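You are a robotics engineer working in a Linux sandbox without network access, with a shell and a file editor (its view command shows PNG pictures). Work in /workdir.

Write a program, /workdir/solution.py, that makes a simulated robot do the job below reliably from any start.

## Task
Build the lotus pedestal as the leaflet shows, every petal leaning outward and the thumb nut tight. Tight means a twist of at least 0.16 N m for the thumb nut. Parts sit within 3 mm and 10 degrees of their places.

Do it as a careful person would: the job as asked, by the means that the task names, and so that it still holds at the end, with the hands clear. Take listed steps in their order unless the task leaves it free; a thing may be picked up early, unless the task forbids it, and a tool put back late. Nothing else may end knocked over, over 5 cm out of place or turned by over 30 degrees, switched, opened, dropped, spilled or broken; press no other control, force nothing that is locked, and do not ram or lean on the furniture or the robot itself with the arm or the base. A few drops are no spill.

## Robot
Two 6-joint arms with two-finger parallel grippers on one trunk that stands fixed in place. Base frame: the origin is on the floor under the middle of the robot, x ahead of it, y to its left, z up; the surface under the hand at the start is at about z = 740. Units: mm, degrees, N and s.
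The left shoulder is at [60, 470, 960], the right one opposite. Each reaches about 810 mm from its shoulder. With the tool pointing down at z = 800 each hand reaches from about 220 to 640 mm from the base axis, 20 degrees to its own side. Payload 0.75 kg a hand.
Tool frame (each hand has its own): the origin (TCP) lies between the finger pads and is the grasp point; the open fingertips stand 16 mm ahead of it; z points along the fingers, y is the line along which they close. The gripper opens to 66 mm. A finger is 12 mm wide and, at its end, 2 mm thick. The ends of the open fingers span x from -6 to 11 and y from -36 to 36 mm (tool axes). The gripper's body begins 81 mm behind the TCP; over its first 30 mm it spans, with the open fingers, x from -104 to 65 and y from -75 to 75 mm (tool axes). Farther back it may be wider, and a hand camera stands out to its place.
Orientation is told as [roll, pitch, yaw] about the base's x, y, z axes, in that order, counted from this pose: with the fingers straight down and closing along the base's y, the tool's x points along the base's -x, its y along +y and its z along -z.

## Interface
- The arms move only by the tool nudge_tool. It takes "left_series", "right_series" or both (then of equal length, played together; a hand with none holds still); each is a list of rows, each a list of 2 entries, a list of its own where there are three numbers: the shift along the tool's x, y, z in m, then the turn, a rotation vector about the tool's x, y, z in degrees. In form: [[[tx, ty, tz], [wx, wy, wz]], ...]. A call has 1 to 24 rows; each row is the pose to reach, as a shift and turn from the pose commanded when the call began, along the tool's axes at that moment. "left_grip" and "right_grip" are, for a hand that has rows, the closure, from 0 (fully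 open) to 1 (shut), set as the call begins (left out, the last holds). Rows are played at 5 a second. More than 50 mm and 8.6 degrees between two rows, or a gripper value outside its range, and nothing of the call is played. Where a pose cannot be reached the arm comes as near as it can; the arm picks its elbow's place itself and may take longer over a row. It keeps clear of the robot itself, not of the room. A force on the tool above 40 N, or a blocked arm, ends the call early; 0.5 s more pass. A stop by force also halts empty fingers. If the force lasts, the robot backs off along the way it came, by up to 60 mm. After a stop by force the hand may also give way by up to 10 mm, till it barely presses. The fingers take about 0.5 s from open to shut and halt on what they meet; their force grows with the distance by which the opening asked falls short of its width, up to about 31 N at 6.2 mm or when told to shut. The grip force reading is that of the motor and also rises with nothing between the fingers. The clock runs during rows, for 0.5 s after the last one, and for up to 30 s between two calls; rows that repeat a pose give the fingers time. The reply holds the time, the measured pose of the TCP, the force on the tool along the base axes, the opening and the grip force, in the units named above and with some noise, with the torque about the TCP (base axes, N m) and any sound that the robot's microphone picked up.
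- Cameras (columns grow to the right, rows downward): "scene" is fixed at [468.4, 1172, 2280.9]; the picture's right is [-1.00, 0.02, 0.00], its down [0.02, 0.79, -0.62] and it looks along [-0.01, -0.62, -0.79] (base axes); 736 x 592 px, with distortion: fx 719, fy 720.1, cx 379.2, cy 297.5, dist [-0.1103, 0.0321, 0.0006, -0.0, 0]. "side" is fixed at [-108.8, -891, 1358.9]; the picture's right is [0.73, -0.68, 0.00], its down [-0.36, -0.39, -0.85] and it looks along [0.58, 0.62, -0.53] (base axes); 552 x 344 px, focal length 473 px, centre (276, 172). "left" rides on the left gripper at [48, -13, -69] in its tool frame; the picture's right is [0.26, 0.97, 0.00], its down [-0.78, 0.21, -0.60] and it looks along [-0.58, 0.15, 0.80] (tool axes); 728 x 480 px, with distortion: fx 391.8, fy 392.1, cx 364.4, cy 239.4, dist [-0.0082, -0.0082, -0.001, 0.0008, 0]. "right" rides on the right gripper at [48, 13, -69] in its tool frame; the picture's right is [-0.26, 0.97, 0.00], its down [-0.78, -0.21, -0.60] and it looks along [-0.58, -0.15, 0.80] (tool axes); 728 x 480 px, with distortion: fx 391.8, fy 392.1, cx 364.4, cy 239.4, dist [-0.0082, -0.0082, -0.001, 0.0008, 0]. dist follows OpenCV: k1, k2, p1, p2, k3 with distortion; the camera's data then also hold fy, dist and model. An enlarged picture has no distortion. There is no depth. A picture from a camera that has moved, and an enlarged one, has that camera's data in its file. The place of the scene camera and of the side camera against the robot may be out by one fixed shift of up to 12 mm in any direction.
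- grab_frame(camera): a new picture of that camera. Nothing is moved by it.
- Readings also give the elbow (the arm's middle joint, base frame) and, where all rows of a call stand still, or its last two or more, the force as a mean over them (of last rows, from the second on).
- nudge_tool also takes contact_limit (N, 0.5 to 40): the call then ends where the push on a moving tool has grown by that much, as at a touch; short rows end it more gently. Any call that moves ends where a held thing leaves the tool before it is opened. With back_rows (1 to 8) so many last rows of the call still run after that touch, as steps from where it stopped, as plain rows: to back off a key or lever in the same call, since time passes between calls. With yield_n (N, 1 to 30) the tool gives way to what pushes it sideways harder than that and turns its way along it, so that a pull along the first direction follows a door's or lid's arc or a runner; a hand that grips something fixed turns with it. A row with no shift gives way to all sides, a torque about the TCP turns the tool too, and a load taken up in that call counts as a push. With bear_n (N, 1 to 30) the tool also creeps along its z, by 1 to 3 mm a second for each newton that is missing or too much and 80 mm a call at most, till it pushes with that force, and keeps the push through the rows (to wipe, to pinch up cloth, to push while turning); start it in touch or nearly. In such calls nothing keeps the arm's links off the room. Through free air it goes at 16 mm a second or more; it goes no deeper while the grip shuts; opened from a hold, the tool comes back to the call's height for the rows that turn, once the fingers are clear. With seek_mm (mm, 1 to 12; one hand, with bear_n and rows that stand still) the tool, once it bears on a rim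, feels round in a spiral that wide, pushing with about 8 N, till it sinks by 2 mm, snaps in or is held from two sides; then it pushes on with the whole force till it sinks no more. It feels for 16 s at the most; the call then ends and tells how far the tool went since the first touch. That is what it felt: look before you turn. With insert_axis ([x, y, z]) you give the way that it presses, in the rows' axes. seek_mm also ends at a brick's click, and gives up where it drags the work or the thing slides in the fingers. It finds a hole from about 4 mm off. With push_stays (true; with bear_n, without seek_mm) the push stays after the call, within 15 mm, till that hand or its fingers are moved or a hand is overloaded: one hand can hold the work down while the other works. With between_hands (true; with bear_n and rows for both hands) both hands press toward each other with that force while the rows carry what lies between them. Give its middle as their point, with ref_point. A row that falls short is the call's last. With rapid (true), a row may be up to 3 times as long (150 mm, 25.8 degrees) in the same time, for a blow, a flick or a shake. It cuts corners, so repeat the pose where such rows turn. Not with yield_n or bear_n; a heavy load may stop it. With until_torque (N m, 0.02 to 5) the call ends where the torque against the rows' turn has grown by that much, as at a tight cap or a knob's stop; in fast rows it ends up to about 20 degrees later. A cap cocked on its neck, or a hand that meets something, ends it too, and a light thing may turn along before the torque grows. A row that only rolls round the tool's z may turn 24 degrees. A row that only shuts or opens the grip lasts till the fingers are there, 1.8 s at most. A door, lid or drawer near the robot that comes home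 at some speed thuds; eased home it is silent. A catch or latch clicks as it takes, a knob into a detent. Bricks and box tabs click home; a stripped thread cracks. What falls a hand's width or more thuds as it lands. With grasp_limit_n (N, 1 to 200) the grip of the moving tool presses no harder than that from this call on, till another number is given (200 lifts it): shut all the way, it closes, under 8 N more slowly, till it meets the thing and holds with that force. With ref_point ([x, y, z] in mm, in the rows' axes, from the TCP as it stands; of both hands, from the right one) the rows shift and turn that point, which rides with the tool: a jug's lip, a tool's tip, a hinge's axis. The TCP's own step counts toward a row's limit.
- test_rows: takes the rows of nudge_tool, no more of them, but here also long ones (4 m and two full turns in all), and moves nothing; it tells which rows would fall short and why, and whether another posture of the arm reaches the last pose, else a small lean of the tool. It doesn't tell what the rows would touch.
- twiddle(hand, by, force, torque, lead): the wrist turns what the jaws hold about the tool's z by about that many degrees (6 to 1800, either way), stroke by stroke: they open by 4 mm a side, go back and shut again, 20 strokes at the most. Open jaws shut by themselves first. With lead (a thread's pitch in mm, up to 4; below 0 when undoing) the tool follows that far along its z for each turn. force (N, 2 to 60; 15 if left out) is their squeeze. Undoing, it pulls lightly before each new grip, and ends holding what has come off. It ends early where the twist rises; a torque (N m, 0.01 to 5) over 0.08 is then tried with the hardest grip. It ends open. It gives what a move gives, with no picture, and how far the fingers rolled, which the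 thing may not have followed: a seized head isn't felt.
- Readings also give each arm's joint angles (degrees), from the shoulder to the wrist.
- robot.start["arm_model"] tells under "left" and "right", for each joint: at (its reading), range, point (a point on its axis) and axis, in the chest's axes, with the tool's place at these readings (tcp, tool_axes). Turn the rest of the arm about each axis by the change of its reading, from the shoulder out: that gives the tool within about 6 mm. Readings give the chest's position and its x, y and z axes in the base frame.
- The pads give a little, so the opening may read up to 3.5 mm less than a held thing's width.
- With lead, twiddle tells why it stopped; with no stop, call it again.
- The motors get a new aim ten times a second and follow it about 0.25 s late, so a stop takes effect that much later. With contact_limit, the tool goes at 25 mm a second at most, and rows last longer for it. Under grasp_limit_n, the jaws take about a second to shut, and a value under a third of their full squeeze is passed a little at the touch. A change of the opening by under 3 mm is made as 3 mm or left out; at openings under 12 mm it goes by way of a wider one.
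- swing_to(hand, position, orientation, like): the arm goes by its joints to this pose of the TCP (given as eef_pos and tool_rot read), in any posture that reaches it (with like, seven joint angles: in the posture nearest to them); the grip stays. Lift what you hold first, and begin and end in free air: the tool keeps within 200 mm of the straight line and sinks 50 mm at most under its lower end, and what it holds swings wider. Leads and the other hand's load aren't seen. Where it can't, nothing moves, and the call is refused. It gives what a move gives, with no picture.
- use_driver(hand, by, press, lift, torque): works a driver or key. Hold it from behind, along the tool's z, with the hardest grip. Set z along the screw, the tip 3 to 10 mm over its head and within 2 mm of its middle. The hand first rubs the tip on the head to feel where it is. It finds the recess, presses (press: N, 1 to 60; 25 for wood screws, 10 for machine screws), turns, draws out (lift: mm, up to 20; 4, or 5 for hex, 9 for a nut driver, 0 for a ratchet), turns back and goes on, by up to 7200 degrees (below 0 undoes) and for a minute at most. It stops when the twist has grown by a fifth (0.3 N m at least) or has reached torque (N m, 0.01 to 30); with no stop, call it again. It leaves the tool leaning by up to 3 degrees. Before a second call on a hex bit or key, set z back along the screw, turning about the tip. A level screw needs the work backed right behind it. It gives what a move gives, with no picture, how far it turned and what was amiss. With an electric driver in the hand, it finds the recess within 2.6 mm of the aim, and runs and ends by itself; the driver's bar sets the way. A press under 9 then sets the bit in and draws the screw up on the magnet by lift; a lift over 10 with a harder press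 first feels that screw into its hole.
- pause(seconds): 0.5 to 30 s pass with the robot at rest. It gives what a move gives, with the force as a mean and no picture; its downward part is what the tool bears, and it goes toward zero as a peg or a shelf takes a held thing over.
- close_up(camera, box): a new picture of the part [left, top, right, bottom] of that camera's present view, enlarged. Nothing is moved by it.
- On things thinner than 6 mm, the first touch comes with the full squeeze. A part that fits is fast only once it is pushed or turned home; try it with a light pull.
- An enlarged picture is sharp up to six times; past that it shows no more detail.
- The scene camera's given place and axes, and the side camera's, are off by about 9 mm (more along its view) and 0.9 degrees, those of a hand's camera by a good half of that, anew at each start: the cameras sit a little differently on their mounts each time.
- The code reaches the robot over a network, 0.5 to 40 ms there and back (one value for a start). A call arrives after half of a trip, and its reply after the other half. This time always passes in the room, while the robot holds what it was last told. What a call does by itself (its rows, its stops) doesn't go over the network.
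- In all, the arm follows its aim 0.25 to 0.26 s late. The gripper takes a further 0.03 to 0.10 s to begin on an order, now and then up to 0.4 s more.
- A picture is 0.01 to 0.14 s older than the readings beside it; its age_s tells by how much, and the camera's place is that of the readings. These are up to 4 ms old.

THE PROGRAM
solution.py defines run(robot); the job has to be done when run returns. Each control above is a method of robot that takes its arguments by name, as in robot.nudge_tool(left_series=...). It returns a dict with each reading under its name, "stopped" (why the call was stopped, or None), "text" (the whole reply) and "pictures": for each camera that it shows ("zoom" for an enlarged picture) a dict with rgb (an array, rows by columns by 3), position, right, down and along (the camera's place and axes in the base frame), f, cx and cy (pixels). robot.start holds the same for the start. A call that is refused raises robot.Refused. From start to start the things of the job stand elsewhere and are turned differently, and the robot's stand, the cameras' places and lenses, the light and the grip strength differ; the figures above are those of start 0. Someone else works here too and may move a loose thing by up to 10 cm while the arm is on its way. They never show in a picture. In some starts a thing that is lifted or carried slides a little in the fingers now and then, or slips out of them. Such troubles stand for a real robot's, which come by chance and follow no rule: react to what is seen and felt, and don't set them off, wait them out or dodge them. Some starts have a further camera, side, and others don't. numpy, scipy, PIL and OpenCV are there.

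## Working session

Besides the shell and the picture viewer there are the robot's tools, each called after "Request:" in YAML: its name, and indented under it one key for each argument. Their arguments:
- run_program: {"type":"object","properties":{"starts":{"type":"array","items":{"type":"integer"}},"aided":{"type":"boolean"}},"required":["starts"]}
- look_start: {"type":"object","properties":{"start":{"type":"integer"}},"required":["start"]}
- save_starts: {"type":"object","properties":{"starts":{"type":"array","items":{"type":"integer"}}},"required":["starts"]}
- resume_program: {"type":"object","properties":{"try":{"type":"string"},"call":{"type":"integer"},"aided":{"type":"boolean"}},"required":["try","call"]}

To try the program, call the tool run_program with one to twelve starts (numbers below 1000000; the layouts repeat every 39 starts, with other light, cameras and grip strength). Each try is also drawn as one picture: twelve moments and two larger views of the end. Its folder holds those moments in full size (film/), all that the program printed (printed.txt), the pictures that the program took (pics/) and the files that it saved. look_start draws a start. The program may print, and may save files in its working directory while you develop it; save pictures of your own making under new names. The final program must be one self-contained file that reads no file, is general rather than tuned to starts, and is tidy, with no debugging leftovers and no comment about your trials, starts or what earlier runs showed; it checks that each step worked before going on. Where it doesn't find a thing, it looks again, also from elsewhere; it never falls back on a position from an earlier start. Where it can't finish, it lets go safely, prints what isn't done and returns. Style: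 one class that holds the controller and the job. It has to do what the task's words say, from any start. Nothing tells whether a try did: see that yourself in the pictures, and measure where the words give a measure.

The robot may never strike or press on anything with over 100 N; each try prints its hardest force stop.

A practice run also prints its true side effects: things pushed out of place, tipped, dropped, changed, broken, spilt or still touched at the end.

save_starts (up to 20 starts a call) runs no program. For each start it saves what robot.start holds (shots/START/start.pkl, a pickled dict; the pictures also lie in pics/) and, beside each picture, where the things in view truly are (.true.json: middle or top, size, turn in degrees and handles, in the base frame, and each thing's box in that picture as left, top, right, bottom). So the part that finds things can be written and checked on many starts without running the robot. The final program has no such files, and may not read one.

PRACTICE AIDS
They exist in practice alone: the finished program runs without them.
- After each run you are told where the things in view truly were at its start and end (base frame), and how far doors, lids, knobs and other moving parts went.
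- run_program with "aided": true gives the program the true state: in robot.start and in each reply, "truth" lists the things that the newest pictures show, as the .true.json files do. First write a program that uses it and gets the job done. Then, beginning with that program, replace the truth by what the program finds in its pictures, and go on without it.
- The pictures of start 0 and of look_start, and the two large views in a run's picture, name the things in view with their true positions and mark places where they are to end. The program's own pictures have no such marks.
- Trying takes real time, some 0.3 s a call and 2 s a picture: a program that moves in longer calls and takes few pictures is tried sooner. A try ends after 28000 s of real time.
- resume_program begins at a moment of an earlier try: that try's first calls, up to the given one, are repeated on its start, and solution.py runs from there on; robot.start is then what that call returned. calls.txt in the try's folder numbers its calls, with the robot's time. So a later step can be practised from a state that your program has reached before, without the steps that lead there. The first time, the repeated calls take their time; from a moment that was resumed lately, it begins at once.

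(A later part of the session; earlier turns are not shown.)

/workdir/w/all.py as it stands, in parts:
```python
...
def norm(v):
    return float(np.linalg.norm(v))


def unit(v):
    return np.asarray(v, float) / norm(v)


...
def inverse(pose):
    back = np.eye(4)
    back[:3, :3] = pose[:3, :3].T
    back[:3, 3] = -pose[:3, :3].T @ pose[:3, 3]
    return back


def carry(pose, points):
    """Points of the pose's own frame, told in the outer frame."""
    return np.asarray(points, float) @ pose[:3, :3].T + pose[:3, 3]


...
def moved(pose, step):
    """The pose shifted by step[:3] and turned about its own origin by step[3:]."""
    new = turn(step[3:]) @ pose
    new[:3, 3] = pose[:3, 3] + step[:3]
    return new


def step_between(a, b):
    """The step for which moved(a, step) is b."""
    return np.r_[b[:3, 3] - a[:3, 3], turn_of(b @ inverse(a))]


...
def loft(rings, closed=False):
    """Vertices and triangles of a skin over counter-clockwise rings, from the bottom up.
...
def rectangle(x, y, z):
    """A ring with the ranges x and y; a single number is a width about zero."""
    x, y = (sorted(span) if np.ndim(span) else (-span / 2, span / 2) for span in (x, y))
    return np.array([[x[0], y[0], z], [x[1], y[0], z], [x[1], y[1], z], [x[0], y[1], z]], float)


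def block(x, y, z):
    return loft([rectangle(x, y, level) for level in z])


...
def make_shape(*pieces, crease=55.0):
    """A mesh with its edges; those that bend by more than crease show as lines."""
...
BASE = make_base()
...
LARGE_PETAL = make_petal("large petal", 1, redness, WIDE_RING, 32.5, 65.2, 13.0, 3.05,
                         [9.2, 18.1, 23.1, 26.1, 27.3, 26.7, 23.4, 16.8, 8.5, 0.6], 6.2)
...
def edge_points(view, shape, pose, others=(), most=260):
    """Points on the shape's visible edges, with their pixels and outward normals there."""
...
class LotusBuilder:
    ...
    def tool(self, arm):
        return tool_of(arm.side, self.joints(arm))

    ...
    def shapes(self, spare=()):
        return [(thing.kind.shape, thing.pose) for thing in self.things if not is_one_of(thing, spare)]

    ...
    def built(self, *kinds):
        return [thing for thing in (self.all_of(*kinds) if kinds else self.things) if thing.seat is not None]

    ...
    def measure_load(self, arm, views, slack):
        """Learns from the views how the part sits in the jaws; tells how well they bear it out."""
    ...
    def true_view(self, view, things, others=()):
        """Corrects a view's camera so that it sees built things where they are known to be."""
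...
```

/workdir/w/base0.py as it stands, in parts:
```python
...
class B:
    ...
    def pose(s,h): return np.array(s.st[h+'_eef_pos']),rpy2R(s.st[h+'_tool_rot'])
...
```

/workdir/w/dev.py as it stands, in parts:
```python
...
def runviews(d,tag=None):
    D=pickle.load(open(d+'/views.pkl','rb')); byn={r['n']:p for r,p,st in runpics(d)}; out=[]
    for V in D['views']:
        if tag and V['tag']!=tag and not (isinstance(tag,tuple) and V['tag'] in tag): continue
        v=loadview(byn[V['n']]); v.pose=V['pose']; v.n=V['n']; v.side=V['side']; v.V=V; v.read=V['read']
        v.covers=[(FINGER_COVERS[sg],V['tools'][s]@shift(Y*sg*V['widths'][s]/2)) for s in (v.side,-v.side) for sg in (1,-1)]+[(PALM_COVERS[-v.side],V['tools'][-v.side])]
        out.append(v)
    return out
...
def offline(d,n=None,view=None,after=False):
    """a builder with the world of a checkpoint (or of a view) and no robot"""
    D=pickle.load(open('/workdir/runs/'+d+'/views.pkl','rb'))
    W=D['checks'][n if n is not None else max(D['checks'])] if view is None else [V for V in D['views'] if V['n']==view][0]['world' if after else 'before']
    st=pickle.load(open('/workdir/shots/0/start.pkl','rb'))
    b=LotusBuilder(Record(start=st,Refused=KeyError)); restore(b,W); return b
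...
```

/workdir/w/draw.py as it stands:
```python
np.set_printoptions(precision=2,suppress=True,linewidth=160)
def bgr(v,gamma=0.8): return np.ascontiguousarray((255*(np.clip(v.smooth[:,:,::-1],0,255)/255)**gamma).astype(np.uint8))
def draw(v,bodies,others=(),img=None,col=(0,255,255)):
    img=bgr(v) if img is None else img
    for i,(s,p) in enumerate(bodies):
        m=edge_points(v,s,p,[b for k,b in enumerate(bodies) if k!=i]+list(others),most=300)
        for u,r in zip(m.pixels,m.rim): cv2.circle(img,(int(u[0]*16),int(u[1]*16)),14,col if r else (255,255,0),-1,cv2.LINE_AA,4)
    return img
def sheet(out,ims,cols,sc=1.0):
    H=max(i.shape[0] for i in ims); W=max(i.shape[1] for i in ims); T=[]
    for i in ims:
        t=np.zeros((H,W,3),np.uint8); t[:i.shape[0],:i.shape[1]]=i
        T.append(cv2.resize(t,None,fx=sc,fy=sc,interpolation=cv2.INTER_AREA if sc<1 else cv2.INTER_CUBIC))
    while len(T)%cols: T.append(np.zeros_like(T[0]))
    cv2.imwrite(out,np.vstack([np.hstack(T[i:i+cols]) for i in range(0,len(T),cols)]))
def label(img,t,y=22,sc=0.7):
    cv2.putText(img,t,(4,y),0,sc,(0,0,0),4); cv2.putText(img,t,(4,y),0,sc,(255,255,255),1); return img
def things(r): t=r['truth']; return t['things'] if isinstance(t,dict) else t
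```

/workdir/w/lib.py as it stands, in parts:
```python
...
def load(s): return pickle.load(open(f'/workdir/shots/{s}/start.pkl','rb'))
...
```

```bash
cd /workdir; cat src/k_petal.py src/l_nut.py src/m_job.py
```

```text
    # ------------------------------------------------------------ petals

    def petal_seats(self, kind):
        """The seats on the base of the slots that are still free."""
        seats = [self.built(kind.ring)[0].seat @ slot for slot in kind.ring.slots]
        return [seat for seat in seats if all(norm((seat - petal.seat)[:3, 3]) > 12 for petal in self.built(kind))]

    def slotting(self, arm, kind, hold):
        """The best free slot for a petal so held, or None."""
        options = []
        for seat in self.petal_seats(kind):
            aside = wrap(bearing((self.base.pose @ seat)[:2, 0]) - self.azimuth_of(arm, self.base.pose[:3, 3]))
            options.append(Record(cost=(aside / 45) ** 2 + aside * arm.side / -60, seat=seat,
                                  pose=shift(Z * 34) @ self.base.pose @ seat @ inverse(hold)))
        obstacles = self.obstacles()
        return next((option for option in self.ranked(arm, options) if option.cost < 3
                     and self.room_for(arm, [shift(-Z * 34) @ option.pose], 20, obstacles) > 0), None)

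    def face_slot_to(self, arm, kind):
        """Turns the base, if need be, until a free slot faces the arm."""
        for _ in range(3):
            if self.slotting(arm, kind, face_hold(kind, 0, 0)) and self.slotting(arm, kind, face_hold(kind, 0, 180)):
                return
            toward = self.azimuth_of(arm, self.base_place())
            asides = np.array([wrap(bearing((self.base.pose @ seat)[:2, 0]) - toward) for seat in self.petal_seats(kind)])
            yaws = np.arange(-150, 151, 5)
            worth = [np.clip(1.6 - (wrap(asides + yaw) / 40) ** 2, 0, 1.2).sum() - abs(yaw) / 400 for yaw in yaws]
            self.arrange_base(yaws[np.argmax(worth)])
        need(False, "no slot can be brought within reach")

    def receiving(self, arm, kind, hold, width):
        """The face grasps by which the other hand can take a petal that the arm holds so."""
        giver = self.hand_bodies(arm.side, inverse(hold), width) + self.hand_bodies(arm.side, inverse(hold), width + 10)[1:]
        clear = []
        for grasp in face_grasps(kind):
            taker = [body for back in (0, 30) for body in
                     self.hand_bodies(-arm.side, inverse(grasp.hold) @ shift(-Z * back), grasp.width + 2 * grasp.spare)]
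            gap = self.clearance(taker, giver, 12, table=False)
            if gap > 3.5:
                grasp.cost += (1 - gap / 12) ** 2
                clear.append(grasp)
        return clear

    def plan_petal_grasp(self, arm, thing):
        """By its faces if the petal stands free; else by its rims, best so that it can be handed over."""
        kind = thing.kind
        grasps = [grasp for _, grasp in zip(range(4), self.clear_grasps(arm, thing, face_grasps(kind))) if grasp.room > 1.5]
        if not grasps:
            seen = set()
            for grasp in self.clear_grasps(arm, thing, rim_grasps(kind), 600):
                if grasp.style not in seen and len(seen) < 12:
                    seen.add(grasp.style)
                    grasp.cost += min([taking.cost for taking in self.receiving(arm, kind, grasp.hold, grasp.width)], default=2.5)
                    grasps.append(grasp)
                elif len(seen) == 12:
                    break
        return min(grasps, key=lambda grasp: grasp.cost, default=None)

    def meeting(self, arm):
        """Where the arm holds its petal out, and the grasp with which the other hand takes it; or None."""
        load, taker, obstacles = arm.load, self.other(arm), self.obstacles()
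        grasps = self.receiving(arm, load.kind, load.hold, load.width)
        front = carry(self.table, [-self.table_size[0], 0, 0])[0]
        options = []
        for place in ([front + x, self.base.pose[1, 3] + y * arm.side, z] for x in (80, 140) for y, z in ((130, 990), (40, 1040), (170, 930))):
            for grasp in grasps:
                for aside, rise, roll in np.ndindex(5, 4, 8):
                    pointing = heading(self.azimuth_of(taker, place) + 130 + 25 * aside, -5 - 20 * rise)
                    pose = frame(place, pointing, Z) @ turn(Z * 45 * roll)
                    giving = self.reach(arm, pose @ grasp.hold @ inverse(load.hold))
                    if giving is not None:
                        cost = grasp.cost + self.strain(arm, giving) + (place[2] - 930) / 400
                        options.append(Record(cost=cost + np.abs(giving - self.joints(arm)).max() / 400, pose=pose, grasp=grasp, giving=giving))
        for option in self.ranked(taker, options)[:150]:
            poses = [option.pose @ shift(-Z * back) for back in (0, 30, 62)]
            offer = tool_of(arm.side, option.giving)
            forearm = self.arm_bodies(arm, option.giving)[3:4]
            if (self.room_for(arm, [offer, offer @ shift(-Z * 55)], 66, obstacles, 20) >= 20
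                    and self.room_for(taker, poses, 30, obstacles + forearm, 20) >= 20
                    and self.slotting(taker, load.kind, option.grasp.hold)):
                return offer, option.grasp
        return None

    def hand_over(self, arm):
        """Passes a petal, held by its rims, to the other hand, which takes it by its faces."""
        load, taker, kind = arm.load, self.other(arm), arm.load.kind
        meeting = self.meeting(arm)
        if meeting is None:
            return self.lay_down(arm)
        offer, grasp = meeting
        need(self.bring(arm, offer), "no way to the other hand")
        need(arm.load, f"the {kind.name} slipped")
        opening = grasp.width + 2 * grasp.spare
        need(self.travel(taker, self.tool(arm) @ load.hold @ inverse(grasp.hold) @ shift(-Z * 62), width=opening),
             "no way to the other hand")
        view = self.look(arm, corners_of(kind, self.tool(arm) @ load.hold))
        need(self.measure_load(arm, [view], [2, 2, 2, 4, 4, 4]) > 0.5, f"the {kind.name} isn't seen in the jaws")
        pose = self.tool(arm) @ load.hold @ inverse(grasp.hold)
        need(self.glide(taker, pose @ shift(-Z * 45)) and self.glide(taker, pose, 14), "the hands don't meet")
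        self.settle(taker, pose, tolerance=1.0, tries=2)
        if not 0.3 * grasp.width < self.grip(taker, 0) < grasp.width + 3:
            self.let_go(taker, opening)
            need(False, f"the other hand missed the {kind.name}")
        taker.load = Record(kind=kind, hold=grasp.hold, width=taker.width, by_faces=True)
        self.let_go(arm, load.width + 12)
        need(taker.load, f"the {kind.name} slipped")
        self.grip(arm, 66)
        self.measure_load(taker, [self.look(arm, corners_of(kind, self.tool(taker) @ grasp.hold))], [3, 3, 3, 7, 7, 7])

    def slot_views(self, watcher, kind, seat, hover):
        """Two close views of a slot and the tenon over it, from well apart."""
        slot = self.base.pose @ seat
        points = np.vstack([carry(slot, rectangle(6.5, 11, 0.5)), carry(hover, rectangle(7, 14, -TENON)),
                            carry(hover, rectangle(9, 19, 2))])
        shown = np.vstack([corners_of(kind, hover), corners_of(kind.ring, self.built(kind.ring)[0].pose)])
        toward, views = self.azimuth_of(watcher, slot[:3, 3]), []
        for _ in range(2):
            taken = [view.pose[:3, 3] - slot[:3, 3] for view in views]
            wishes = [(abs(rise - 35) / 50 + distance / 120
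                       + sum(max(60 - angle_between(eye * [1, 1, 0], heading(toward + aside)), 0) / 12 for eye in taken)
                       + (not taken) * (abs(aside) < 30) * 0.4,
                       toward + aside, rise, distance)
                      for aside in range(-75, 91, 15) for rise in (22, 35, 50) for distance in (170, 220)]
            views += filter(None, [self.look_at(watcher, points, wishes, frame_points=shown)])
        return need(views, "can't get a look at the slot")

    def insert(self, arm):
        """Sets the petal that the arm holds by its faces into a slot, while the other hand watches."""
        load, watcher, kind = arm.load, self.other(arm), arm.load.kind
        self.locate_base(watcher, self.watch(watcher))
        if not self.slotting(arm, kind, load.hold):
            self.face_slot_to(arm, kind)
        way = need(self.slotting(arm, kind, load.hold), "no slot is within reach")
        need(self.bring(arm, way.pose), "no way to the slot")
        need(arm.load, f"the {kind.name} slipped")
        self.glide(arm, shift(-Z * 13) @ way.pose)
        views = self.slot_views(watcher, kind, way.seat, self.tool(arm) @ load.hold)
        seat = self.sight_slot(views, arm, way.seat)
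        seated = self.base.pose @ seat @ inverse(load.hold)
        offset = self.peck(arm, shift(Z * TENON) @ seated, -Z * TENON, 3.8)
        short = TENON if offset is None else self.lower(arm, shift(offset) @ seated, 5, (1.5, 2.5))
        need(arm.load, f"the {kind.name} slipped")
        view = self.look(watcher, np.vstack([corners_of(kind, self.base.pose @ seat), corners_of(kind.ring, self.built(kind.ring)[0].pose)]))
        self.true_view(view, self.built(BASE, kind.ring, *PETALS), [(kind.shape, self.tool(arm) @ load.hold)])
        support = self.measure_load(arm, [view], [2, 2, 2, 4, 4, 4])
        left = (inverse(self.base.pose @ seat) @ self.tool(arm) @ load.hold)[:3, 3]
        if short > 4.5 or support > 0.6 and (left[2] > 4.5 or norm(left[:2]) > 4):
            self.glide(arm, shift(Z * 30) @ seated, 10, free=False)
            need(False, f"the {kind.name} missed its slot")
        self.let_go(arm, load.width + 16)
        self.confirm_petal(watcher, kind, seat)

    def peck(self, arm, entry, tip, depth):
        """Dips the held part's tip at a mouth and round about it; the offset at which it sank that deep, or None.

        With the tool at entry, the tip is in the mouth.
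        """
        tip, axes = carry(arm.load.hold, tip), (entry @ arm.load.hold)[:3, :2]
        for step in ((0, 0), (0, 0), (1.3, 0), (-1.3, 0), (0, 1.6), (0, -1.6), (2.2, 0), (-2.2, 0)):
            above = shift(axes @ step + Z * 3) @ entry
            self.glide(arm, above, 8, free=False)
            self.settle(arm, above, tip, 0.9, 2)
            self.glide(arm, shift(-Z * 9.5) @ above, 4, free=False)
            need(arm.load, "a part slipped from the jaws")
            if (carry(entry, tip) - carry(self.tool(arm), tip))[2] > depth:
                return axes @ step
        return None

    def sight_slot(self, views, arm, seat):
        """Measures the ring's turn on the post, and the held petal against it; the slot's seat as it is seen."""
        load = arm.load
        ring, held = self.built(load.kind.ring)[0], [(load.kind.shape, self.tool(arm) @ load.hold)]
        seen = [self.true_view(view, self.built(), held) for view in views]
        need(max(seen) > 0.5, "the base isn't where it was")
        found = fit_across(views, ring.kind, ring.pose, [0.4, 0.4, 0.4, 0.3, 0.3, 2.5], self.shapes([ring]) + held, 3)
        play = turn(Z * wrap(bearing(found.pose[:2, 0]) - bearing(ring.pose[:2, 0])))
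        for thing in self.built(ring.kind, load.kind):
            thing.seat = play @ thing.seat
        self.put_base(self.base.pose)
        for view in views:
            self.true_view(view, self.built(BASE, ring.kind, load.kind), held)
        present = self.petal_in(views, load.kind, play @ seat, held)
        if present.support > 0.6 and present.share > 0.25:
            self.count_in(present, play @ seat)
            self.draw_back(arm, [Z * 30])
            need(False, "the slot is taken")
        need(self.measure_load(arm, views, [3, 3, 3, 5, 5, 5]) > 0.5, f"the {load.kind.name} isn't seen in the jaws")
        return play @ seat

    def petal_in(self, views, kind, seat, others=()):
        """How a petal down in this slot fits the views, whatever its colour there."""
        plain = Record(shape=kind.shape, tint=None)
        found = fit_across(views, plain, self.base.pose @ seat @ turn(Y * 3), [1, 1, 2, 2, 4, 2], [*self.shapes(), *others], 3)
        found.kind, found.rise = kind, found.pose[2, 3] - (self.base.pose @ seat)[2, 3]
        return found

    def count_in(self, found, seat):
        self.add(found, seat @ turn(Y * turn_of(inverse(self.base.pose @ seat) @ found.pose)[1]))
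        self.put_base(self.base.pose)

    def confirm_petal(self, watcher, kind, seat):
        """Takes a petal for built in, if the watching hand sees it down in its slot."""
        pose = self.base.pose @ seat
        views = [self.look(watcher, corners_of(kind, pose), 35)]
        self.true_view(views[0], self.built(), [(kind.shape, pose)])
        found = self.petal_in(views, kind, seat)
        if found.support < 0.55 or found.rise > 2.5:
            views.append(self.watch(watcher))
            self.true_view(views[1], self.built(), [(kind.shape, pose)])
            found = self.petal_in(views, kind, seat)
        need(found.support > 0.45 and found.rise < 3.5, f"the {kind.name} isn't down in its slot")
        self.count_in(found, seat)

    # ------------------------------------------------------------ the thumb nut

    def set_on_stud(self, arm):
        """Lowers the held nut over the stud's tip and gives it a first turn."""
        load, watcher = arm.load, self.other(arm)
        if angle_between(load.hold[:3, 2], -Z) > 8 or norm(load.hold[:2, 3]) > 4.5:
            return self.lay_down(arm)
        self.locate_base(watcher, self.watch(watcher))
        seats = [upright(Z * POST_TOP, yaw) for yaw in range(0, 360, 15)]
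        ways = self.ranked(arm, [Record(cost=0.0, seat=seat, pose=shift(Z * 16) @ self.base.pose @ seat @ inverse(load.hold))
                                 for seat in seats])
        if not ways:
            self.lay_down(arm)
            return self.arrange_base()
        self.aim_over_post(arm, ways[0])
        entry = self.base.pose @ ways[0].seat @ inverse(load.hold)
        offset = self.peck(arm, entry, np.zeros(3), 3.6)
        if offset is None:
            self.draw_back(arm, [Z * 25])
            need(False, "the thumb nut doesn't go over the stud")
        self.glide(arm, shift(offset - Z * 11) @ entry, 4, free=False)
        arm.load = None
        self.grip(arm, 42)
        self.add(Record(kind=NUT, pose=self.base.pose @ shift(Z * (POST_TOP - 10))), shift(Z * (POST_TOP - 10)))

    def wrist(self, arm, joints):
        """The hand's angle about its own axis; it grows in the sense that tightens."""
        return -arm.side * joints[5]

    def upright_over(self, arm, place, angle):
        """The pose of the tool upright at the place with the hand at that angle, or None if that is out of reach."""
        joints = joints_of(arm.side, frame(place, -Z, X))
        pose = None if joints is None else tool_of(arm.side, np.r_[joints[:5], arm.offsets[5] - arm.side * angle])
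        return None if pose is None or self.reach(arm, pose) is None else pose

    def roll(self, arm, place, angle, step=23, width=None, **options):
        """Turns the upright hand to that angle. Rolling shakes the other joints loose, so their friction isn't led."""
        goal = joints_of(arm.side, frame(place, -Z, X)) - arm.offsets
        aim = np.r_[(goal + (usual_lag(arm.side, goal) + arm.learnt_lag).mean(0))[:5], arm.aim[5]]
        rows = self.within_limits(arm, [aim] * (1 if width is None else 3))
        rows += list(np.linspace(aim, np.r_[aim[:5], -arm.side * angle], 2 + int(abs(angle - self.wrist(arm, aim)) / step))[1:])
        return self.play({arm.side: rows}, width, **options)

    def sight_nut(self, watcher):
        """Measures where the base stands and how far down the stud the nut is."""
        nut = self.built(NUT)[0]
        view = self.locate_base(watcher)
        self.true_view(view, self.built(BASE, *STACK[:-1], *PETALS))
        fits = [fit_across([view], NUT, self.base.pose @ shift(Z * height), [1, 1, 3, 1, 1, 1], self.shapes([nut]))
                for height in np.arange(LEVELS[NUT.name], POST_TOP - 2, 4)]
        found = max(fits, key=lambda match: match.support)
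        if found.support < 0.4 and found.share > 0.15:
            self.forget(nut)
            need(False, "the thumb nut isn't on the stud")
        if found.support > 0.55:
            nut.seat = shift(Z * (found.pose[2, 3] - TABLE))
            nut.pose = self.base.pose @ nut.seat
        return nut

    def straddle(self, arm, nut, angle):
        """Brings the open, upright hand round the nut at that angle; tells where the tool then stands.

        Small misses are left alone: the jaws draw the base under the hand's axis.
        """
        place, here = nut.pose[:3, 3] + Z * (TIP[2] + NUT.grip[1] + 0.5), self.tool(arm)[:3, 3]
        near = norm((here - place)[:2]) < 5 and abs(here[2] - place[2]) < 12
        if near:
            place[:2] = (here + 0.25 * (place - here))[:2]
        pose = self.upright_over(arm, place, angle)
        need(pose is not None, "the thumb nut is out of reach")
        if near:
            self.roll(arm, place, angle, width=42)
        else:
            self.withdraw(arm)
            need(self.bring(arm, shift(Z * 30) @ pose, width=56), "no way to the thumb nut")
            self.settle(arm, shift(Z * 30) @ pose, TIP * Z, 1.2)
            self.glide(arm, pose, 12, free=False)
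        self.settle(arm, pose, TIP * Z, 2.0, 2)
        return place

    def withdraw(self, arm):
        """Lifts an empty hand that is about the stud clear of it."""
        if norm(self.tool(arm)[:3, 3] - carry(self.base.pose, Z * POST_TOP)) < 70:
            self.let_go(arm, 56, Z)

    def turn_nut(self):
        """Turns the nut down the stud stroke by stroke, and tightens it."""
        arm = min(self.arms.values(), key=lambda arm: norm(shoulder_of(arm.side) - self.base.pose[:3, 3]) + 25 * arm.side)
        watcher, toward = self.other(arm), self.azimuth_of(self.other(arm), self.base.pose[:3, 3])
        if self.upright_over(arm, carry(self.base.pose, Z * (POST_TOP + 43)), 0) is None:
            self.withdraw(arm)
            return self.arrange_base()
        wishes = [(abs(aside) / 60 + rise / 40, toward + aside, rise, 330)
                  for aside in range(-60, 61, 20) for rise in (15, 25, 35)]
        need(self.look_at(watcher, carry(self.base.pose, circle(15, 160, 6)), wishes, self.built()),
             "can't get a look at the thumb nut")
        seated = self.twist > 0.12
        for _ in range(14):
            nut = self.sight_nut(watcher)
            place = self.straddle(arm, nut, 0 if seated else -STROKE)
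            if abs(self.grip(arm, 0) - NUT.grip[0] + 1.5) < 2:
                step = 23 if nut.seat[2, 3] > LEVELS[NUT.name] + 1 else 12
                seated = seated or not self.roll(arm, place - Z * 4, STROKE - 20, step, until_torque=0.14) or arm.moment > 0.11
                seated = seated and self.tighten(arm, place)
            self.grip(arm, 42)
            if self.twist >= TIGHT:
                return self.withdraw(arm)
        need(False, "the thumb nut doesn't get tight")

    def tighten(self, arm, place):
        """Turns the gripped nut by degrees, bearing down so that the base stays; False if it still runs free."""
        moments = []
        while len(moments) < 9 and self.twist < TIGHT and arm.width > NUT.grip[0] - 2.5:
            self.roll(arm, place - Z * 16, self.wrist(arm, arm.aim) + 2.5)
            moments.append(arm.moment)
            self.twist = max(self.twist, sum(moments[-2:]) / 2)
            if len(moments) > 2 and max(moments[-3:]) < 0.12:
                return False
        return True
    # ------------------------------------------------------------ the job

    def fetch(self, kind):
        """Picks up the handiest loose part of a kind, or draws it to where it can be picked up."""
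        if len(self.all_of(kind)) == len(self.built(kind)):
            self.search_for(kind)

        def nearest_arm(thing):
            return self.arms[1 if middle_of(thing)[1] > -40 * kind.side else -1]

        def trouble(thing):
            middle = middle_of(thing)
            return (150 * thing.failures + norm((middle - shoulder_of(nearest_arm(thing).side))[:2]) - 4 * middle[2]
                    - 0.5 * abs(middle[1]) + 3 * max(carry(inverse(self.table), middle)[0] + 100, 0))

        thing = min((thing for thing in self.all_of(kind) if thing.seat is None), key=trouble)
        arm = nearest_arm(thing)
        if is_one_of(kind, PETALS):
            standing = angle_between(thing.pose[:3, 2], Z) < 15 and thing.pose[2, 3] > TABLE + 14
            self.face_slot_to(arm if standing else self.other(arm), kind)
        try:
            thing = self.inspect(arm, thing)
            grasp = (self.plan_petal_grasp if is_one_of(kind, PETALS) else self.plan_hub_grasp)(arm, thing)
            awkward = grasp is None or grasp.cost > 4 + 1.5 * thing.failures and is_one_of(kind, PETALS)
            if not (awkward and self.drag(arm, thing)):
                self.take(arm, thing, need(grasp, f"the {kind.name} can be neither gripped nor drawn out"))
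        finally:
            thing.failures += 1

    def advance(self, kind):
        """Does the next thing that brings a part of this kind toward its seat."""
        arm = next((arm for arm in self.arms.values() if arm.load), None)
        if arm is None:
            self.fetch(kind)
        elif kind is NUT:
            self.set_on_stud(arm)
        elif not is_one_of(kind, PETALS):
            self.put_on_post(arm)
        elif arm.load.by_faces:
            self.insert(arm)
        else:
            self.hand_over(arm)

    def persist(self, step, progress, goal=1):
        """Repeats a step until the progress reaches the goal, starting anew wherever it goes wrong."""
        trouble, tries = "it took too many tries", 0
        while progress() < goal:
            before, tries = progress(), tries + 1
            need(tries <= PATIENCE, trouble)
            try:
                step()
            except (RuntimeError, self.robot.Refused) as error:
                trouble = str(error)
            tries *= progress() <= before

    def fit_all(self, kind):
        """Builds in all parts of a kind; before the petals and the seed pod, the base goes to a handy place."""
        if kind is LARGE_PETAL or kind is POD:
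            self.attempt(self.arrange_base)
        self.persist(lambda: self.advance(kind), lambda: len(self.built(kind)), kind.count)

    def attempt(self, step, *arguments):
        """Does a step that the job can go on without."""
        try:
            step(*arguments)
        except (RuntimeError, self.robot.Refused):
            pass

    def look_around(self):
        self.calibrate()
        views = self.survey(self.arms[-1]) + self.survey(self.arms[1])
        self.map_room(views)
        self.discover(views)

    def finish_nut(self):
        self.fit_all(NUT)
        self.turn_nut()

    def clear_hands(self):
        """Lays down what the hands still hold, and takes them away from the work."""
        for arm in self.arms.values():
            if arm.load:
                self.attempt(self.lay_down, arm)
            elif self.base:
                self.attempt(self.withdraw, arm)
        for arm in [*self.arms.values()] * 2:
            self.attempt(self.park, arm)

    def build(self):
        """Does the whole job, and tells what is left undone."""
        try:
            self.look_around()
            for kind in STEPS[:-1]:
                self.fit_all(kind)
            self.persist(self.finish_nut, lambda: self.twist, TIGHT)
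        except (RuntimeError, self.robot.Refused) as error:
            print(f"Gave up: {error}.")
        self.clear_hands()
        undone = [f"{kind.count - len(self.built(kind))} x {kind.name} not fitted" for kind in STEPS
                  if len(self.built(kind)) < kind.count] + ["thumb nut not tight"] * (self.twist < TIGHT)
        print("Not done: " + ", ".join(undone) if undone else f"The pedestal is built; the nut took {self.twist:.2f} N m.")
```

```bash
cd /workdir; cat w/crops.py; cat w/dev.py; cat w/lg.sh w/errs.sh; bash w/lg.sh 024_start12 195 45
```

```text
# crops.py out run:n,n,... run:n ...  : raw crops about the held part's origin (model tenon drawn thinly), upright
exec(open('/workdir/w/dev.py').read())
ims=[]; R=float(os.environ.get('R',32)); S=int(os.environ.get('S',370))
for a in sys.argv[2:]:
    d,ns=a.split(':'); d='/workdir/runs/'+d; D=pickle.load(open(d+'/views.pkl','rb')); byn={r['n']:p for r,p,st in runpics(d)}
    for n in map(int,ns.split(',')):
        V=[V for V in D['views'] if V['n']==n][0]; v=loadview(byn[n]); v.pose=V['true_pose']; W=V['world']
        L=[(KINDS[l[0]],V['tools'][s]@l[1]) for s,l in W['loads'].items()]
        c=L[0][1][:3,3] if L else [p for k,p,s in W['things'] if s is not None][-1][:3,3]
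        u=project(v,c); up=project(v,c+Z*5)-u; sc=S/2/(R*v.f/norm(c-v.pose[:3,3])); ang=bearing(up)+90
        M=cv2.getRotationMatrix2D(tuple(map(float,u)),ang,sc); M[:,2]+=S/2-u
        im=cv2.warpAffine(bgr(v,0.55),M,(S,S),flags=cv2.INTER_CUBIC)
        for k,P in L:
            m=edge_points(v,k.shape,P,[],most=70)
            for q in m.pixels@M[:,:2].T+M[:,2]: cv2.circle(im,(int(q[0]),int(q[1])),1,(0,255,255),-1)
        ims.append(label(im,f'{d[-7:]} {n}',sc=0.5))
sheet(sys.argv[1],ims,int(os.environ.get('C',4)))
import sys,json,pickle,glob,time,os
for f in sorted(glob.glob('/workdir/src/[a-z]_*.py')): pass
exec(compile(''.join(open(f).read() for f in sorted(glob.glob('/workdir/src/[a-z]_*.py'))),'/workdir/w/all.py','exec'))
open('/workdir/w/all.py','w').write(''.join(open(f).read() for f in sorted(glob.glob('/workdir/src/[a-z]_*.py'))))
exec(open('/workdir/w/draw.py').read())
def loadview(path):
    j=json.load(open(path[:-4]+'.json')); j['rgb']=cv2.imread(path)[:,:,::-1].copy()
    v=make_view(j); v.path=path
    return v
def runpics(d):
    L=pickle.load(open(d+'/log.pkl','rb')); ps=[p for p in sorted(glob.glob(d+'/pics/*.png')) if '/000_' not in p]
    out=[]; st={}; ps=ps[len(ps)-sum('left_eef_pos' not in r for r in L):]
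    for r in L:
        if 'left_eef_pos' in r: st=r
        else: out.append((r,ps[len(out)],st))
    return out
def fitdims(make,par,sig,items,tint=None,rounds=(10,6,4,4,3),slack=(8,8,8,3,3,5),extra=None):
    """joint fit of shape parameters and poses; items=[view,pose,others]"""
    par=np.array(par,float); p0=par.copy(); sig=np.array(sig,float); n=len(par)
    E=[it[1].copy() for it in items]
    for reach in rounds:
        D=[]; cache={}
        for it in items:
            v,pose,oth=it[:3]; key=tuple(it[3:])
            if key not in cache:
                S=make(par,*key); cache[key]=S,[(make(par+np.eye(n)[k]*0.01,*key).points-S.points)/0.01 for k in range(n)]
            S,dV=cache[key]
            m=edge_points(v,S,pose,oth,most=600); e,t=m.edges,m.part
            if len(t)<3: D.append((np.zeros((1,4)),np.zeros((1,4)),np.zeros((1,6)),np.zeros((1,n)))); continue
            off,w=edges_across(v,m,reach,tint); J=pixel_rates(v,m,pose[:3,3])
            Jp=np.array([(((d[e[:,0]]*(1-t)+d[e[:,1]]*t)@pose[:3,:3].T)*J[:,:3]).sum(1) for d in dV]).T
            D.append((off,w,J,Jp))
        x=np.zeros(n+6*len(items))
        for sg in np.geomspace(reach/2,max(reach/6,0.7),7):
            H=np.zeros((len(x),len(x))); g=np.zeros(len(x)); sup=[]
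            H[:n,:n]=np.diag(1/sig**2); g[:n]=-(par+x[:n]-p0)/sig**2
            if extra is not None:
                r0=extra(par+x[:n]); A=np.array([(extra(par+x[:n]+np.eye(n)[k]*0.01)-r0)/0.01 for k in range(n)]).T
                H[:n,:n]+=A.T@A; g[:n]-=A.T@r0
            for i,(off,w,J,Jp) in enumerate(D):
                idx=np.r_[0:n,n+6*i:n+6*i+6]; A=np.c_[Jp,J]
                miss=off-(A@x[idx])[:,None]; b=w*np.exp(-.5*(miss/sg)**2); sup.append((np.minimum(2*w,1)*np.exp(-.5*(miss/1.2)**2)).max(1).mean()); b/=b.sum(1,keepdims=True)+0.15
                tr=0.3/max(sg,1)**2
                H[np.ix_(idx,idx)]+=tr*(A.T*b.sum(1))@A; g[idx]+=tr*A.T@(b*miss).sum(1)
                k=idx[n:]; P=1/np.array(slack,float)**2; H[k,k]+=P; g[k]-=P*(step_between(E[i],items[i][1])+x[k])
            x+=np.linalg.solve(H,g)
        par+=x[:n]
        for i,it in enumerate(items): it[1]=moved(it[1],x[n+6*i:n+6*i+6])
    return par,np.sqrt(np.diag(np.linalg.inv(H))[:n]),np.array(sup)
def runviews(d,tag=None):
    D=pickle.load(open(d+'/views.pkl','rb')); byn={r['n']:p for r,p,st in runpics(d)}; out=[]
    for V in D['views']:
        if tag and V['tag']!=tag and not (isinstance(tag,tuple) and V['tag'] in tag): continue
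        v=loadview(byn[V['n']]); v.pose=V['pose']; v.n=V['n']; v.side=V['side']; v.V=V; v.read=V['read']
        v.covers=[(FINGER_COVERS[sg],V['tools'][s]@shift(Y*sg*V['widths'][s]/2)) for s in (v.side,-v.side) for sg in (1,-1)]+[(PALM_COVERS[-v.side],V['tools'][-v.side])]
        out.append(v)
    return out
def ortho(views,z=740,x=(150,850),y=(-800,800),res=1.0):
    xs=np.arange(x[1],x[0],-res); ys=np.arange(y[1],y[0],-res); G=np.dstack([*np.meshgrid(xs,ys,indexing='ij'),np.full((len(xs),len(ys)),z)])
    out=np.zeros(G.shape,np.uint8); best=np.full(G.shape[:2],-1.0)
    for v in views:
        p=project(v,G); m=np.full(v.size[::-1],255,np.uint8)
        for s,P in v.covers[:2]: cv2.fillConvexPoly(m,cv2.convexHull(np.clip(project(v,carry(P,s.points)),-5000,5000).astype(np.int32)),0)
        ok=cv2.remap(m,p.astype(np.float32),None,0)>0; d=v.pose[:3,3]-G; q=d[...,2]/np.linalg.norm(d,axis=2)*ok
        im=cv2.remap(bgr(v),p.astype(np.float32),None,1); k=(q>best)&ok; out[k]=im[k]; best[k]=q[k]
    for yy in range(y[0],y[1],100): cv2.line(out,(int((y[1]-yy)/res),0),(int((y[1]-yy)/res),8),(0,255,255)); cv2.putText(out,str(yy),(int((y[1]-yy)/res),20),0,.4,(0,255,255))
    for xx in range(x[0]+50,x[1],100): cv2.line(out,(0,int((x[1]-xx)/res)),(8,int((x[1]-xx)/res)),(0,255,255)); cv2.putText(out,str(xx),(10,int((x[1]-xx)/res)),0,.4,(0,255,255))
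    return out
KINDS={k.name:k for k in [BASE,LEAFLET,*RACKS,*LOOSE]}
def restore(b,W):
    b.things=[Record(kind=KINDS[n],pose=p,seat=s,failures=0) for n,p,s in W['things']]; b.base=b.all_of(BASE)[0]; b.table,b.table_size=W['table'],W['table_size']
    b.fixtures=[(WALL_SOLID,b.table),(PLATFORM_SOLID,np.eye(4))]
    for s,a in b.arms.items():
        vars(a).update(W['arms'][s]); l=W['loads'].get(s); a.load=l and Record(kind=KINDS[l[0]],hold=l[1],width=l[2],by_faces=l[3])
def offline(d,n=None,view=None,after=False):
    """a builder with the world of a checkpoint (or of a view) and no robot"""
    D=pickle.load(open('/workdir/runs/'+d+'/views.pkl','rb'))
    W=D['checks'][n if n is not None else max(D['checks'])] if view is None else [V for V in D['views'] if V['n']==view][0]['world' if after else 'before']
    st=pickle.load(open('/workdir/shots/0/start.pkl','rb'))
    b=LotusBuilder(Record(start=st,Refused=KeyError)); restore(b,W); return b
def body_name(b,body):
    for t in b.things:
        if t.kind.solid is body[0] and t.pose is body[1]: return t.kind.name
    return {id(WALL_SOLID):'wall',id(PLATFORM_SOLID):'platform',id(FOREARM_SOLID):'forearm',id(PALM_SOLIDS[1]):'palm',id(PALM_SOLIDS[-1]):'palm',id(FINGER_SOLIDS[1]):'finger',id(FINGER_SOLIDS[-1]):'finger'}.get(id(body[0]),'load')
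def gaps(b,arm,joints,below=30):
    return sorted((round(g,1),body_name(b,x),body_name(b,o)) for x in b.arm_bodies(arm,joints) for o in b.obstacles(arm) for g in [gap_between(x,o,below)] if g<below)
#!/bin/bash
# lg.sh rundir fromcall [lines]
awk -v f=${2:-0} '{n=substr($1,2)+0; if(n>=f||$1!~/^\[/) print}' /workdir/runs/$1/log.txt | grep -v " add " | grep -v "> locate_base" | cut -c1-150 | head -${3:-70}
#!/bin/bash
# errs.sh runprefix : exceptions and stops, runs of the same message merged
for d in /workdir/runs/$1*; do echo "== $(basename $d)"; grep -h "!!\|SKIP\|SOUND\|STOPPED\|> drag\|> lay_down" $d/log.txt | sed -E "s/ [0-9]+s\] +/ /; s/^\[//; s/RuntimeError\(.//; s/.\)$//; s/!! //; s/STOPPED nudge_tool stopped in row [0-9]+ //; s/; the commanded.*//; s/ (left|right) .*@.*//; s/the //g; s/large petal/LP/; s/small petal/SP/" | awk '{n=$1; $1=""; if($0==p){c++} else {if(p!="") printf "%s%s%s; ", f, p, (c>1?" x"c:""); p=$0; f=n; c=1}} END{printf "%s%s%s\n", f, p, (c>1?" x"c:"")}' | cut -c1-${2:-1100}; done
[196 310s]  settle right -> 5.16
[197 311s]  grip right -> 6.00
[198 312s]  grip left -> 64.80
[200 315s]  grip left -> 64.80
[201 315s]  measure_load right -> 0.85 [-2.1 -3.5 -7.8 4.5 -0.6 1.8]
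[201 315s] > insert right
[209 328s]  true_view view207 -> 0.85
[209 328s]  true_view view209 -> 0.78
[209 328s]  true_view view207 -> 0.89
[209 328s]  true_view view209 -> 0.81
[209 328s]  measure_load right -> 0.77 [-0.5 0.9 -0.3 -1.5 -0.1 -1.5]
[211 330s]  settle right -> 0.90
[215 334s]  settle right -> 0.82
[219 338s]  settle right -> 1.76
[220 339s]  peck right -> [-0.7 -1.1 -0.0]
[221 341s]  lower right -> 0.76
[222 341s]  true_view view222 -> 0.83
[222 341s]  measure_load right -> 0.76 [-1.4 -4.5 0.1 0.7 -0.7 -3.8]
[223 342s]  !! insert RuntimeError('the large petal missed its slot')
[223 342s] > insert right
[231 353s]  true_view view229 -> 0.85
[231 353s]  true_view view231 -> 0.83
[231 353s]  true_view view229 -> 0.85
[231 353s]  true_view view231 -> 0.82
[231 353s]  measure_load right -> 0.75 [1.8 5.6 -0.0 -0.5 3.1 3.1]
[233 356s]  settle right -> 0.56
[236 359s]  settle right -> 0.90
[240 363s]  settle right -> 0.68
[244 367s]  settle right -> 0.54
[246 370s]  settle right -> 0.38
[249 373s]  settle right -> 0.45
[252 376s]  settle right -> 0.87
[253 377s]  peck right -> [-1.1 -1.9 -0.0]
[254 378s]  lower right -> 0.28
[255 378s]  true_view view255 -> 0.83
[255 378s]  measure_load right -> 0.74 [-1.2 -4.4 0.9 0.7 -3.2 -3.0]
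[256 380s]  !! insert RuntimeError('the large petal missed its slot')
[256 380s] > insert right
[264 391s]  true_view view262 -> 0.85
[264 391s]  true_view view264 -> 0.84
[264 391s]  true_view view262 -> 0.84
[264 391s]  true_view view264 -> 0.87
[264 391s]  measure_load right -> 0.51 [0.1 1.8 -0.9 -1.2 1.4 3.8]
[266 394s]  settle right -> 0.44
[269 398s]  settle right -> 0.64
```

```bash
cd /workdir; python3 w/crops.py /tmp/m.png 024_start12:207,209,222,255 && echo ok
```

```text
ok
```

View /tmp/m.png

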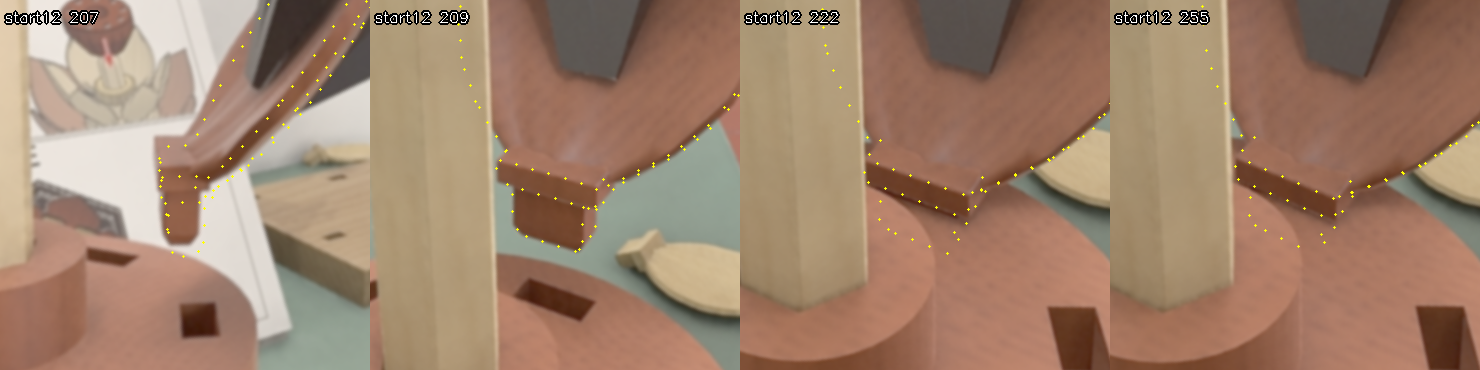

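```bash
cd /workdir; cat w/sub.py; cat > /tmp/e1.py <<'E'
exec(open('/workdir/w/dev.py').read())
_fit=fit
def fit2(view, shape, pose, slack, others=(), tint=None, reaches=(16, 8, 4), expected=None):
    r=_fit(view,shape,pose,slack,others,tint,reaches,expected)
    if r.support==0 or not DOUBT: return r
    slack=np.asarray(slack,float); prior=np.linalg.inv(np.diag(slack**2) if slack.ndim==1 else slack)
    m=edge_points(view,shape,r.pose,others,60)
    if len(m.points)<5: return r
    sight=np.r_[m.points.mean(0)-view.pose[:3,3],0,0,0]*DOUBT/norm(m.points.std(0))
    st=np.linalg.inv(r.spread); own=st-prior
    loosen=np.linalg.inv(np.eye(6)+own@np.outer(sight,sight)); r.spread=np.linalg.inv(loosen@own+prior)
    r.pose=moved(pose,r.spread@loosen@st@step_between(pose,r.pose)); return r
fit=fit2
res={}
for d in sys.argv[1:]:
    vs=[v for v in runviews('/workdir/runs/'+d,'insert') if v.V['world']['loads']]
    log=open('/workdir/runs/'+d+'/log.txt').read()
    import re
    prs=re.findall(r'true_view view(\d+) [^\n]*\n[^\n]*true_view view(\d+) [^\n]*\n[^\n]*true_view view\1 ',log)
    byn={v.n:v for v in vs}
    for a,c in prs[:int(os.environ.get('N',7))]:
        if int(a) not in byn or int(c) not in byn: continue
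        views=[byn[int(a)],byn[int(c)]]; line=f'{d[-7:]} {a}'
        for DOUBT in (0,0.5):
            b=offline(d,view=int(a)); arm=[x for x in b.arms.values() if x.load][0]; kind=arm.load.kind
            for v in views: v.pose=v.V['pose']
            held=[(kind.shape,b.tool(arm)@arm.load.hold)]
            for v in views: b.true_view(v,b.built(),held)
            for v in views: b.true_view(v,b.built(BASE,kind.ring,kind),held)
            s=b.measure_load(arm,views,[3,3,3,5,5,5]); P=b.tool(arm)@arm.load.hold
            w=13.0 if kind is LARGE_PETAL else 10.9
            foot=make_shape(block(8.2,w+5,(0,4.3)),loft([rectangle(3.4,w-2.4,-10.5),rectangle(5.8,w,-8.1),rectangle(5.8,w,0)]))
            rs=[]
            for v in views:
                f=_fit(v,foot,P,[2,2,2,.1,.1,.1],b.shapes(),None,(24,14,8,4)); e=(f.pose-P)[:3,3]; u=unit(P[:3,3]-v.pose[:3,3]); e=e-u*(e@u); rs.append(norm(e))
            line+=f' | s {s:.2f} res {rs[0]:.1f} {rs[1]:.1f} tip {np.round(carry(P,-Z*10),1)}'
            res.setdefault((DOUBT,kind.name),[]).append(rs)
        print(line,kind.name[0])
for k,v in res.items(): print(k,len(v),np.round(np.mean(v,0),2),np.round(np.percentile(v,90,axis=0),2))
E
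time N=6 python3 /tmp/e1.py 024_start12 024_start11 024_start0 024_start3
```

```text
def sub(f,a,b):
    f='/workdir/'+f; s=open(f).read(); assert s.count(a)==1,(f,a,s.count(a)); open(f,'w').write(s.replace(a,b))
def between_marks(f,a,b,new):
    """replace from the start of a up to (not including) b"""
    f='/workdir/'+f; s=open(f).read(); assert s.count(a)==1,(f,a,s.count(a)); i=s.index(a); j=s.index(b,i+1) if b else len(s); open(f,'w').write(s[:i]+new+s[j:])
start12 207 | s 0.77 res 2.3 0.0 tip [349.4 -65.  863.9] | s 0.77 res 1.1 0.1 tip [349.6 -63.3 864.9] l
start12 229 | s 0.43 res 3.7 0.7 tip [350.3 -66.8 861.8] | s 0.44 res 3.7 0.7 tip [350.3 -66.8 861.8] l
start12 262 | s 0.50 res 4.3 0.5 tip [350.  -70.9 860.2] | s 0.62 res 1.5 0.4 tip [350.6 -67.1 862.4] l
start12 296 | s 0.78 res 1.9 0.1 tip [347.6 -66.4 861.5] | s 0.79 res 1.2 0.5 tip [347.8 -65.5 861.9] l
start12 304 | s 0.47 res 3.1 1.0 tip [347.9 -67.9 860.1] | s 0.59 res 0.7 2.7 tip [350.1 -64.1 862.2] l
start12 312 | s 0.47 res 3.2 1.5 tip [349.  -68.7 859.8] | s 0.62 res 1.8 0.6 tip [349.2 -64.6 860.9] l
start11 248 | s 0.51 res 3.8 0.0 tip [335.8 -66.3 855.4] | s 0.78 res 1.2 0.5 tip [336.4 -63.2 857. ] l
start11 287 | s 0.71 res 2.0 0.1 tip [336.9 -58.7 858.4] | s 0.72 res 2.2 0.3 tip [336.4 -58.5 858.5] l
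start11 310 | s 0.73 res 2.1 0.1 tip [318.2 -55.6 861.8] | s 0.73 res 2.0 0.1 tip [317.8 -55.6 862. ] l
start11 326 | s 0.18 res 3.4 3.7 tip [334.9 -62.3 859. ] | s 0.18 res 2.8 3.7 tip [334.9 -62.3 859. ] l
start11 335 | s 0.20 res 2.9 6.1 tip [334.  -61.  858.9] | s 0.20 res 3.2 6.0 tip [334.  -61.  858.9] l
start11 344 | s 0.20 res 0.9 6.0 tip [332.6 -63.2 859.1] | s 0.21 res 0.9 6.0 tip [332.6 -63.2 859.1] l
_start0 217 | s 0.10 res 1.4 5.0 tip [363.9 -71.6 858.9] | s 0.10 res 1.4 5.0 tip [363.9 -71.6 858.9] l
_start0 253 | s 0.13 res 2.2 3.5 tip [365.3 -73.  860.5] | s 0.13 res 2.2 3.5 tip [365.3 -73.  860.5] l
_start0 294 | s 0.12 res 1.5 3.6 tip [394.5 -94.  859.6] | s 0.12 res 1.5 3.6 tip [394.5 -94.  859.6] l
_start0 341 | s 0.10 res 2.7 2.0 tip [370.5 -35.9 857.3] | s 0.10 res 2.7 2.0 tip [370.5 -35.9 857.3] l
_start0 398 | s 0.14 res 1.9 1.3 tip [361.1 -68.8 858.3] | s 0.14 res 1.9 1.3 tip [361.1 -68.8 858.3] l
_start0 425 | s 0.01 res 11.1 2.6 tip [364.2 -70.8 858.9] | s 0.01 res 11.1 2.6 tip [364.2 -70.8 858.9] l
_start3 219 | s 0.55 res 2.7 0.0 tip [318.8 -35.1 861.9] | s 0.76 res 1.0 0.2 tip [320.2 -33.5 863.1] l
_start3 254 | s 0.76 res 2.5 0.0 tip [321.9 -32.7 858.9] | s 0.74 res 1.2 0.2 tip [323.1 -31.5 859.9] l
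_start3 313 | s 0.78 res 0.7 0.1 tip [295.8 -15.2 859.2] | s 0.79 res 0.5 0.1 tip [296.1 -15.  859.4] l
_start3 351 | s 0.78 res 1.1 0.2 tip [299.7  19.8 860.5] | s 0.78 res 1.0 0.2 tip [300.   19.7 860.6] l
_start3 390 | s 0.77 res 1.3 0.2 tip [333.  -33.4 861.5] | s 0.77 res 0.5 0.0 tip [333.3 -32.5 862.3] l
_start3 446 | s 0.56 res 3.3 0.1 tip [323.9 -33.1 858.7] | s 0.77 res 1.4 0.3 tip [325.4 -31.3 859.9] l
(0, 'large petal') 24 [2.75 1.6 ] [3.76 4.62]
(0.5, 'large petal') 24 [2.02 1.7 ] [3.06 4.62]
real	0m33.219s
user	0m38.917s
sys	0m0.853s
```

```bash
cd /workdir; cat w/draw.py | head -40; cat > /tmp/e2.py <<'E'
exec(open('/workdir/w/dev.py').read())
ims=[]
for d,a,c in (('024_start12',207,209),('024_start11',287,289),('024_start0',217,219)):
    byn={v.n:v for v in runviews('/workdir/runs/'+d,'insert')}
    views=[byn[a],byn[c]]
    b=offline(d,view=a); arm=[x for x in b.arms.values() if x.load][0]; kind=arm.load.kind
    held=[(kind.shape,b.tool(arm)@arm.load.hold)]
    for v in views:
        P0=v.pose.copy(); s=b.true_view(v,b.built(),held); s2=b.true_view(v,b.built(BASE,kind.ring,kind),held); c0=held[0][1][:3,3]
        f=fit(v,kind.shape,held[0][1],[3,3,3,5,5,5],b.shapes(),None,(24,14,8,4))
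        u=unit(c0-v.pose[:3,3]); e=step_between(held[0][1],f.pose)
        print(d,v.n,round(s,2),round(s2,2),'cam shift',np.round(carry(v.pose@inverse(P0),c0)-c0,1),'petal',round(f.support,2),np.round(e,1),'sight',np.round(u,2),'along',round(e[:3]@u,1))
        ims.append(label(draw(v,b.shapes()+[(kind.shape,f.pose)]),str(v.n)))
sheet('/tmp/m.png',ims,2)
E
python3 /tmp/e2.py
```

```text
np.set_printoptions(precision=2,suppress=True,linewidth=160)
def bgr(v,gamma=0.8): return np.ascontiguousarray((255*(np.clip(v.smooth[:,:,::-1],0,255)/255)**gamma).astype(np.uint8))
def draw(v,bodies,others=(),img=None,col=(0,255,255)):
    img=bgr(v) if img is None else img
    for i,(s,p) in enumerate(bodies):
        m=edge_points(v,s,p,[b for k,b in enumerate(bodies) if k!=i]+list(others),most=300)
        for u,r in zip(m.pixels,m.rim): cv2.circle(img,(int(u[0]*16),int(u[1]*16)),14,col if r else (255,255,0),-1,cv2.LINE_AA,4)
    return img
def sheet(out,ims,cols,sc=1.0):
    H=max(i.shape[0] for i in ims); W=max(i.shape[1] for i in ims); T=[]
    for i in ims:
        t=np.zeros((H,W,3),np.uint8); t[:i.shape[0],:i.shape[1]]=i
        T.append(cv2.resize(t,None,fx=sc,fy=sc,interpolation=cv2.INTER_AREA if sc<1 else cv2.INTER_CUBIC))
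    while len(T)%cols: T.append(np.zeros_like(T[0]))
    cv2.imwrite(out,np.vstack([np.hstack(T[i:i+cols]) for i in range(0,len(T),cols)]))
def label(img,t,y=22,sc=0.7):
    cv2.putText(img,t,(4,y),0,sc,(0,0,0),4); cv2.putText(img,t,(4,y),0,sc,(255,255,255),1); return img
def things(r): t=r['truth']; return t['things'] if isinstance(t,dict) else t
024_start12 207 0.85 0.89 cam shift [ 0.8  0.1 -0.7] petal 0.75 [-0.   1.6  1.7  1.  -1.7  1. ] sight [ 0.81 -0.5  -0.3 ] along -1.3
024_start12 209 0.78 0.82 cam shift [ 0.2 -0.5 -0.9] petal 0.82 [ 0.1 -2.2 -1.7  0.1 -2.4  3.1] sight [-0.05 -0.86 -0.52] along 2.7Traceback (most recent call last):
  File "/tmp/e2.py", line 5, in <module>
    views=[byn[a],byn[c]]
                  ~~~^^^
KeyError: 289
```

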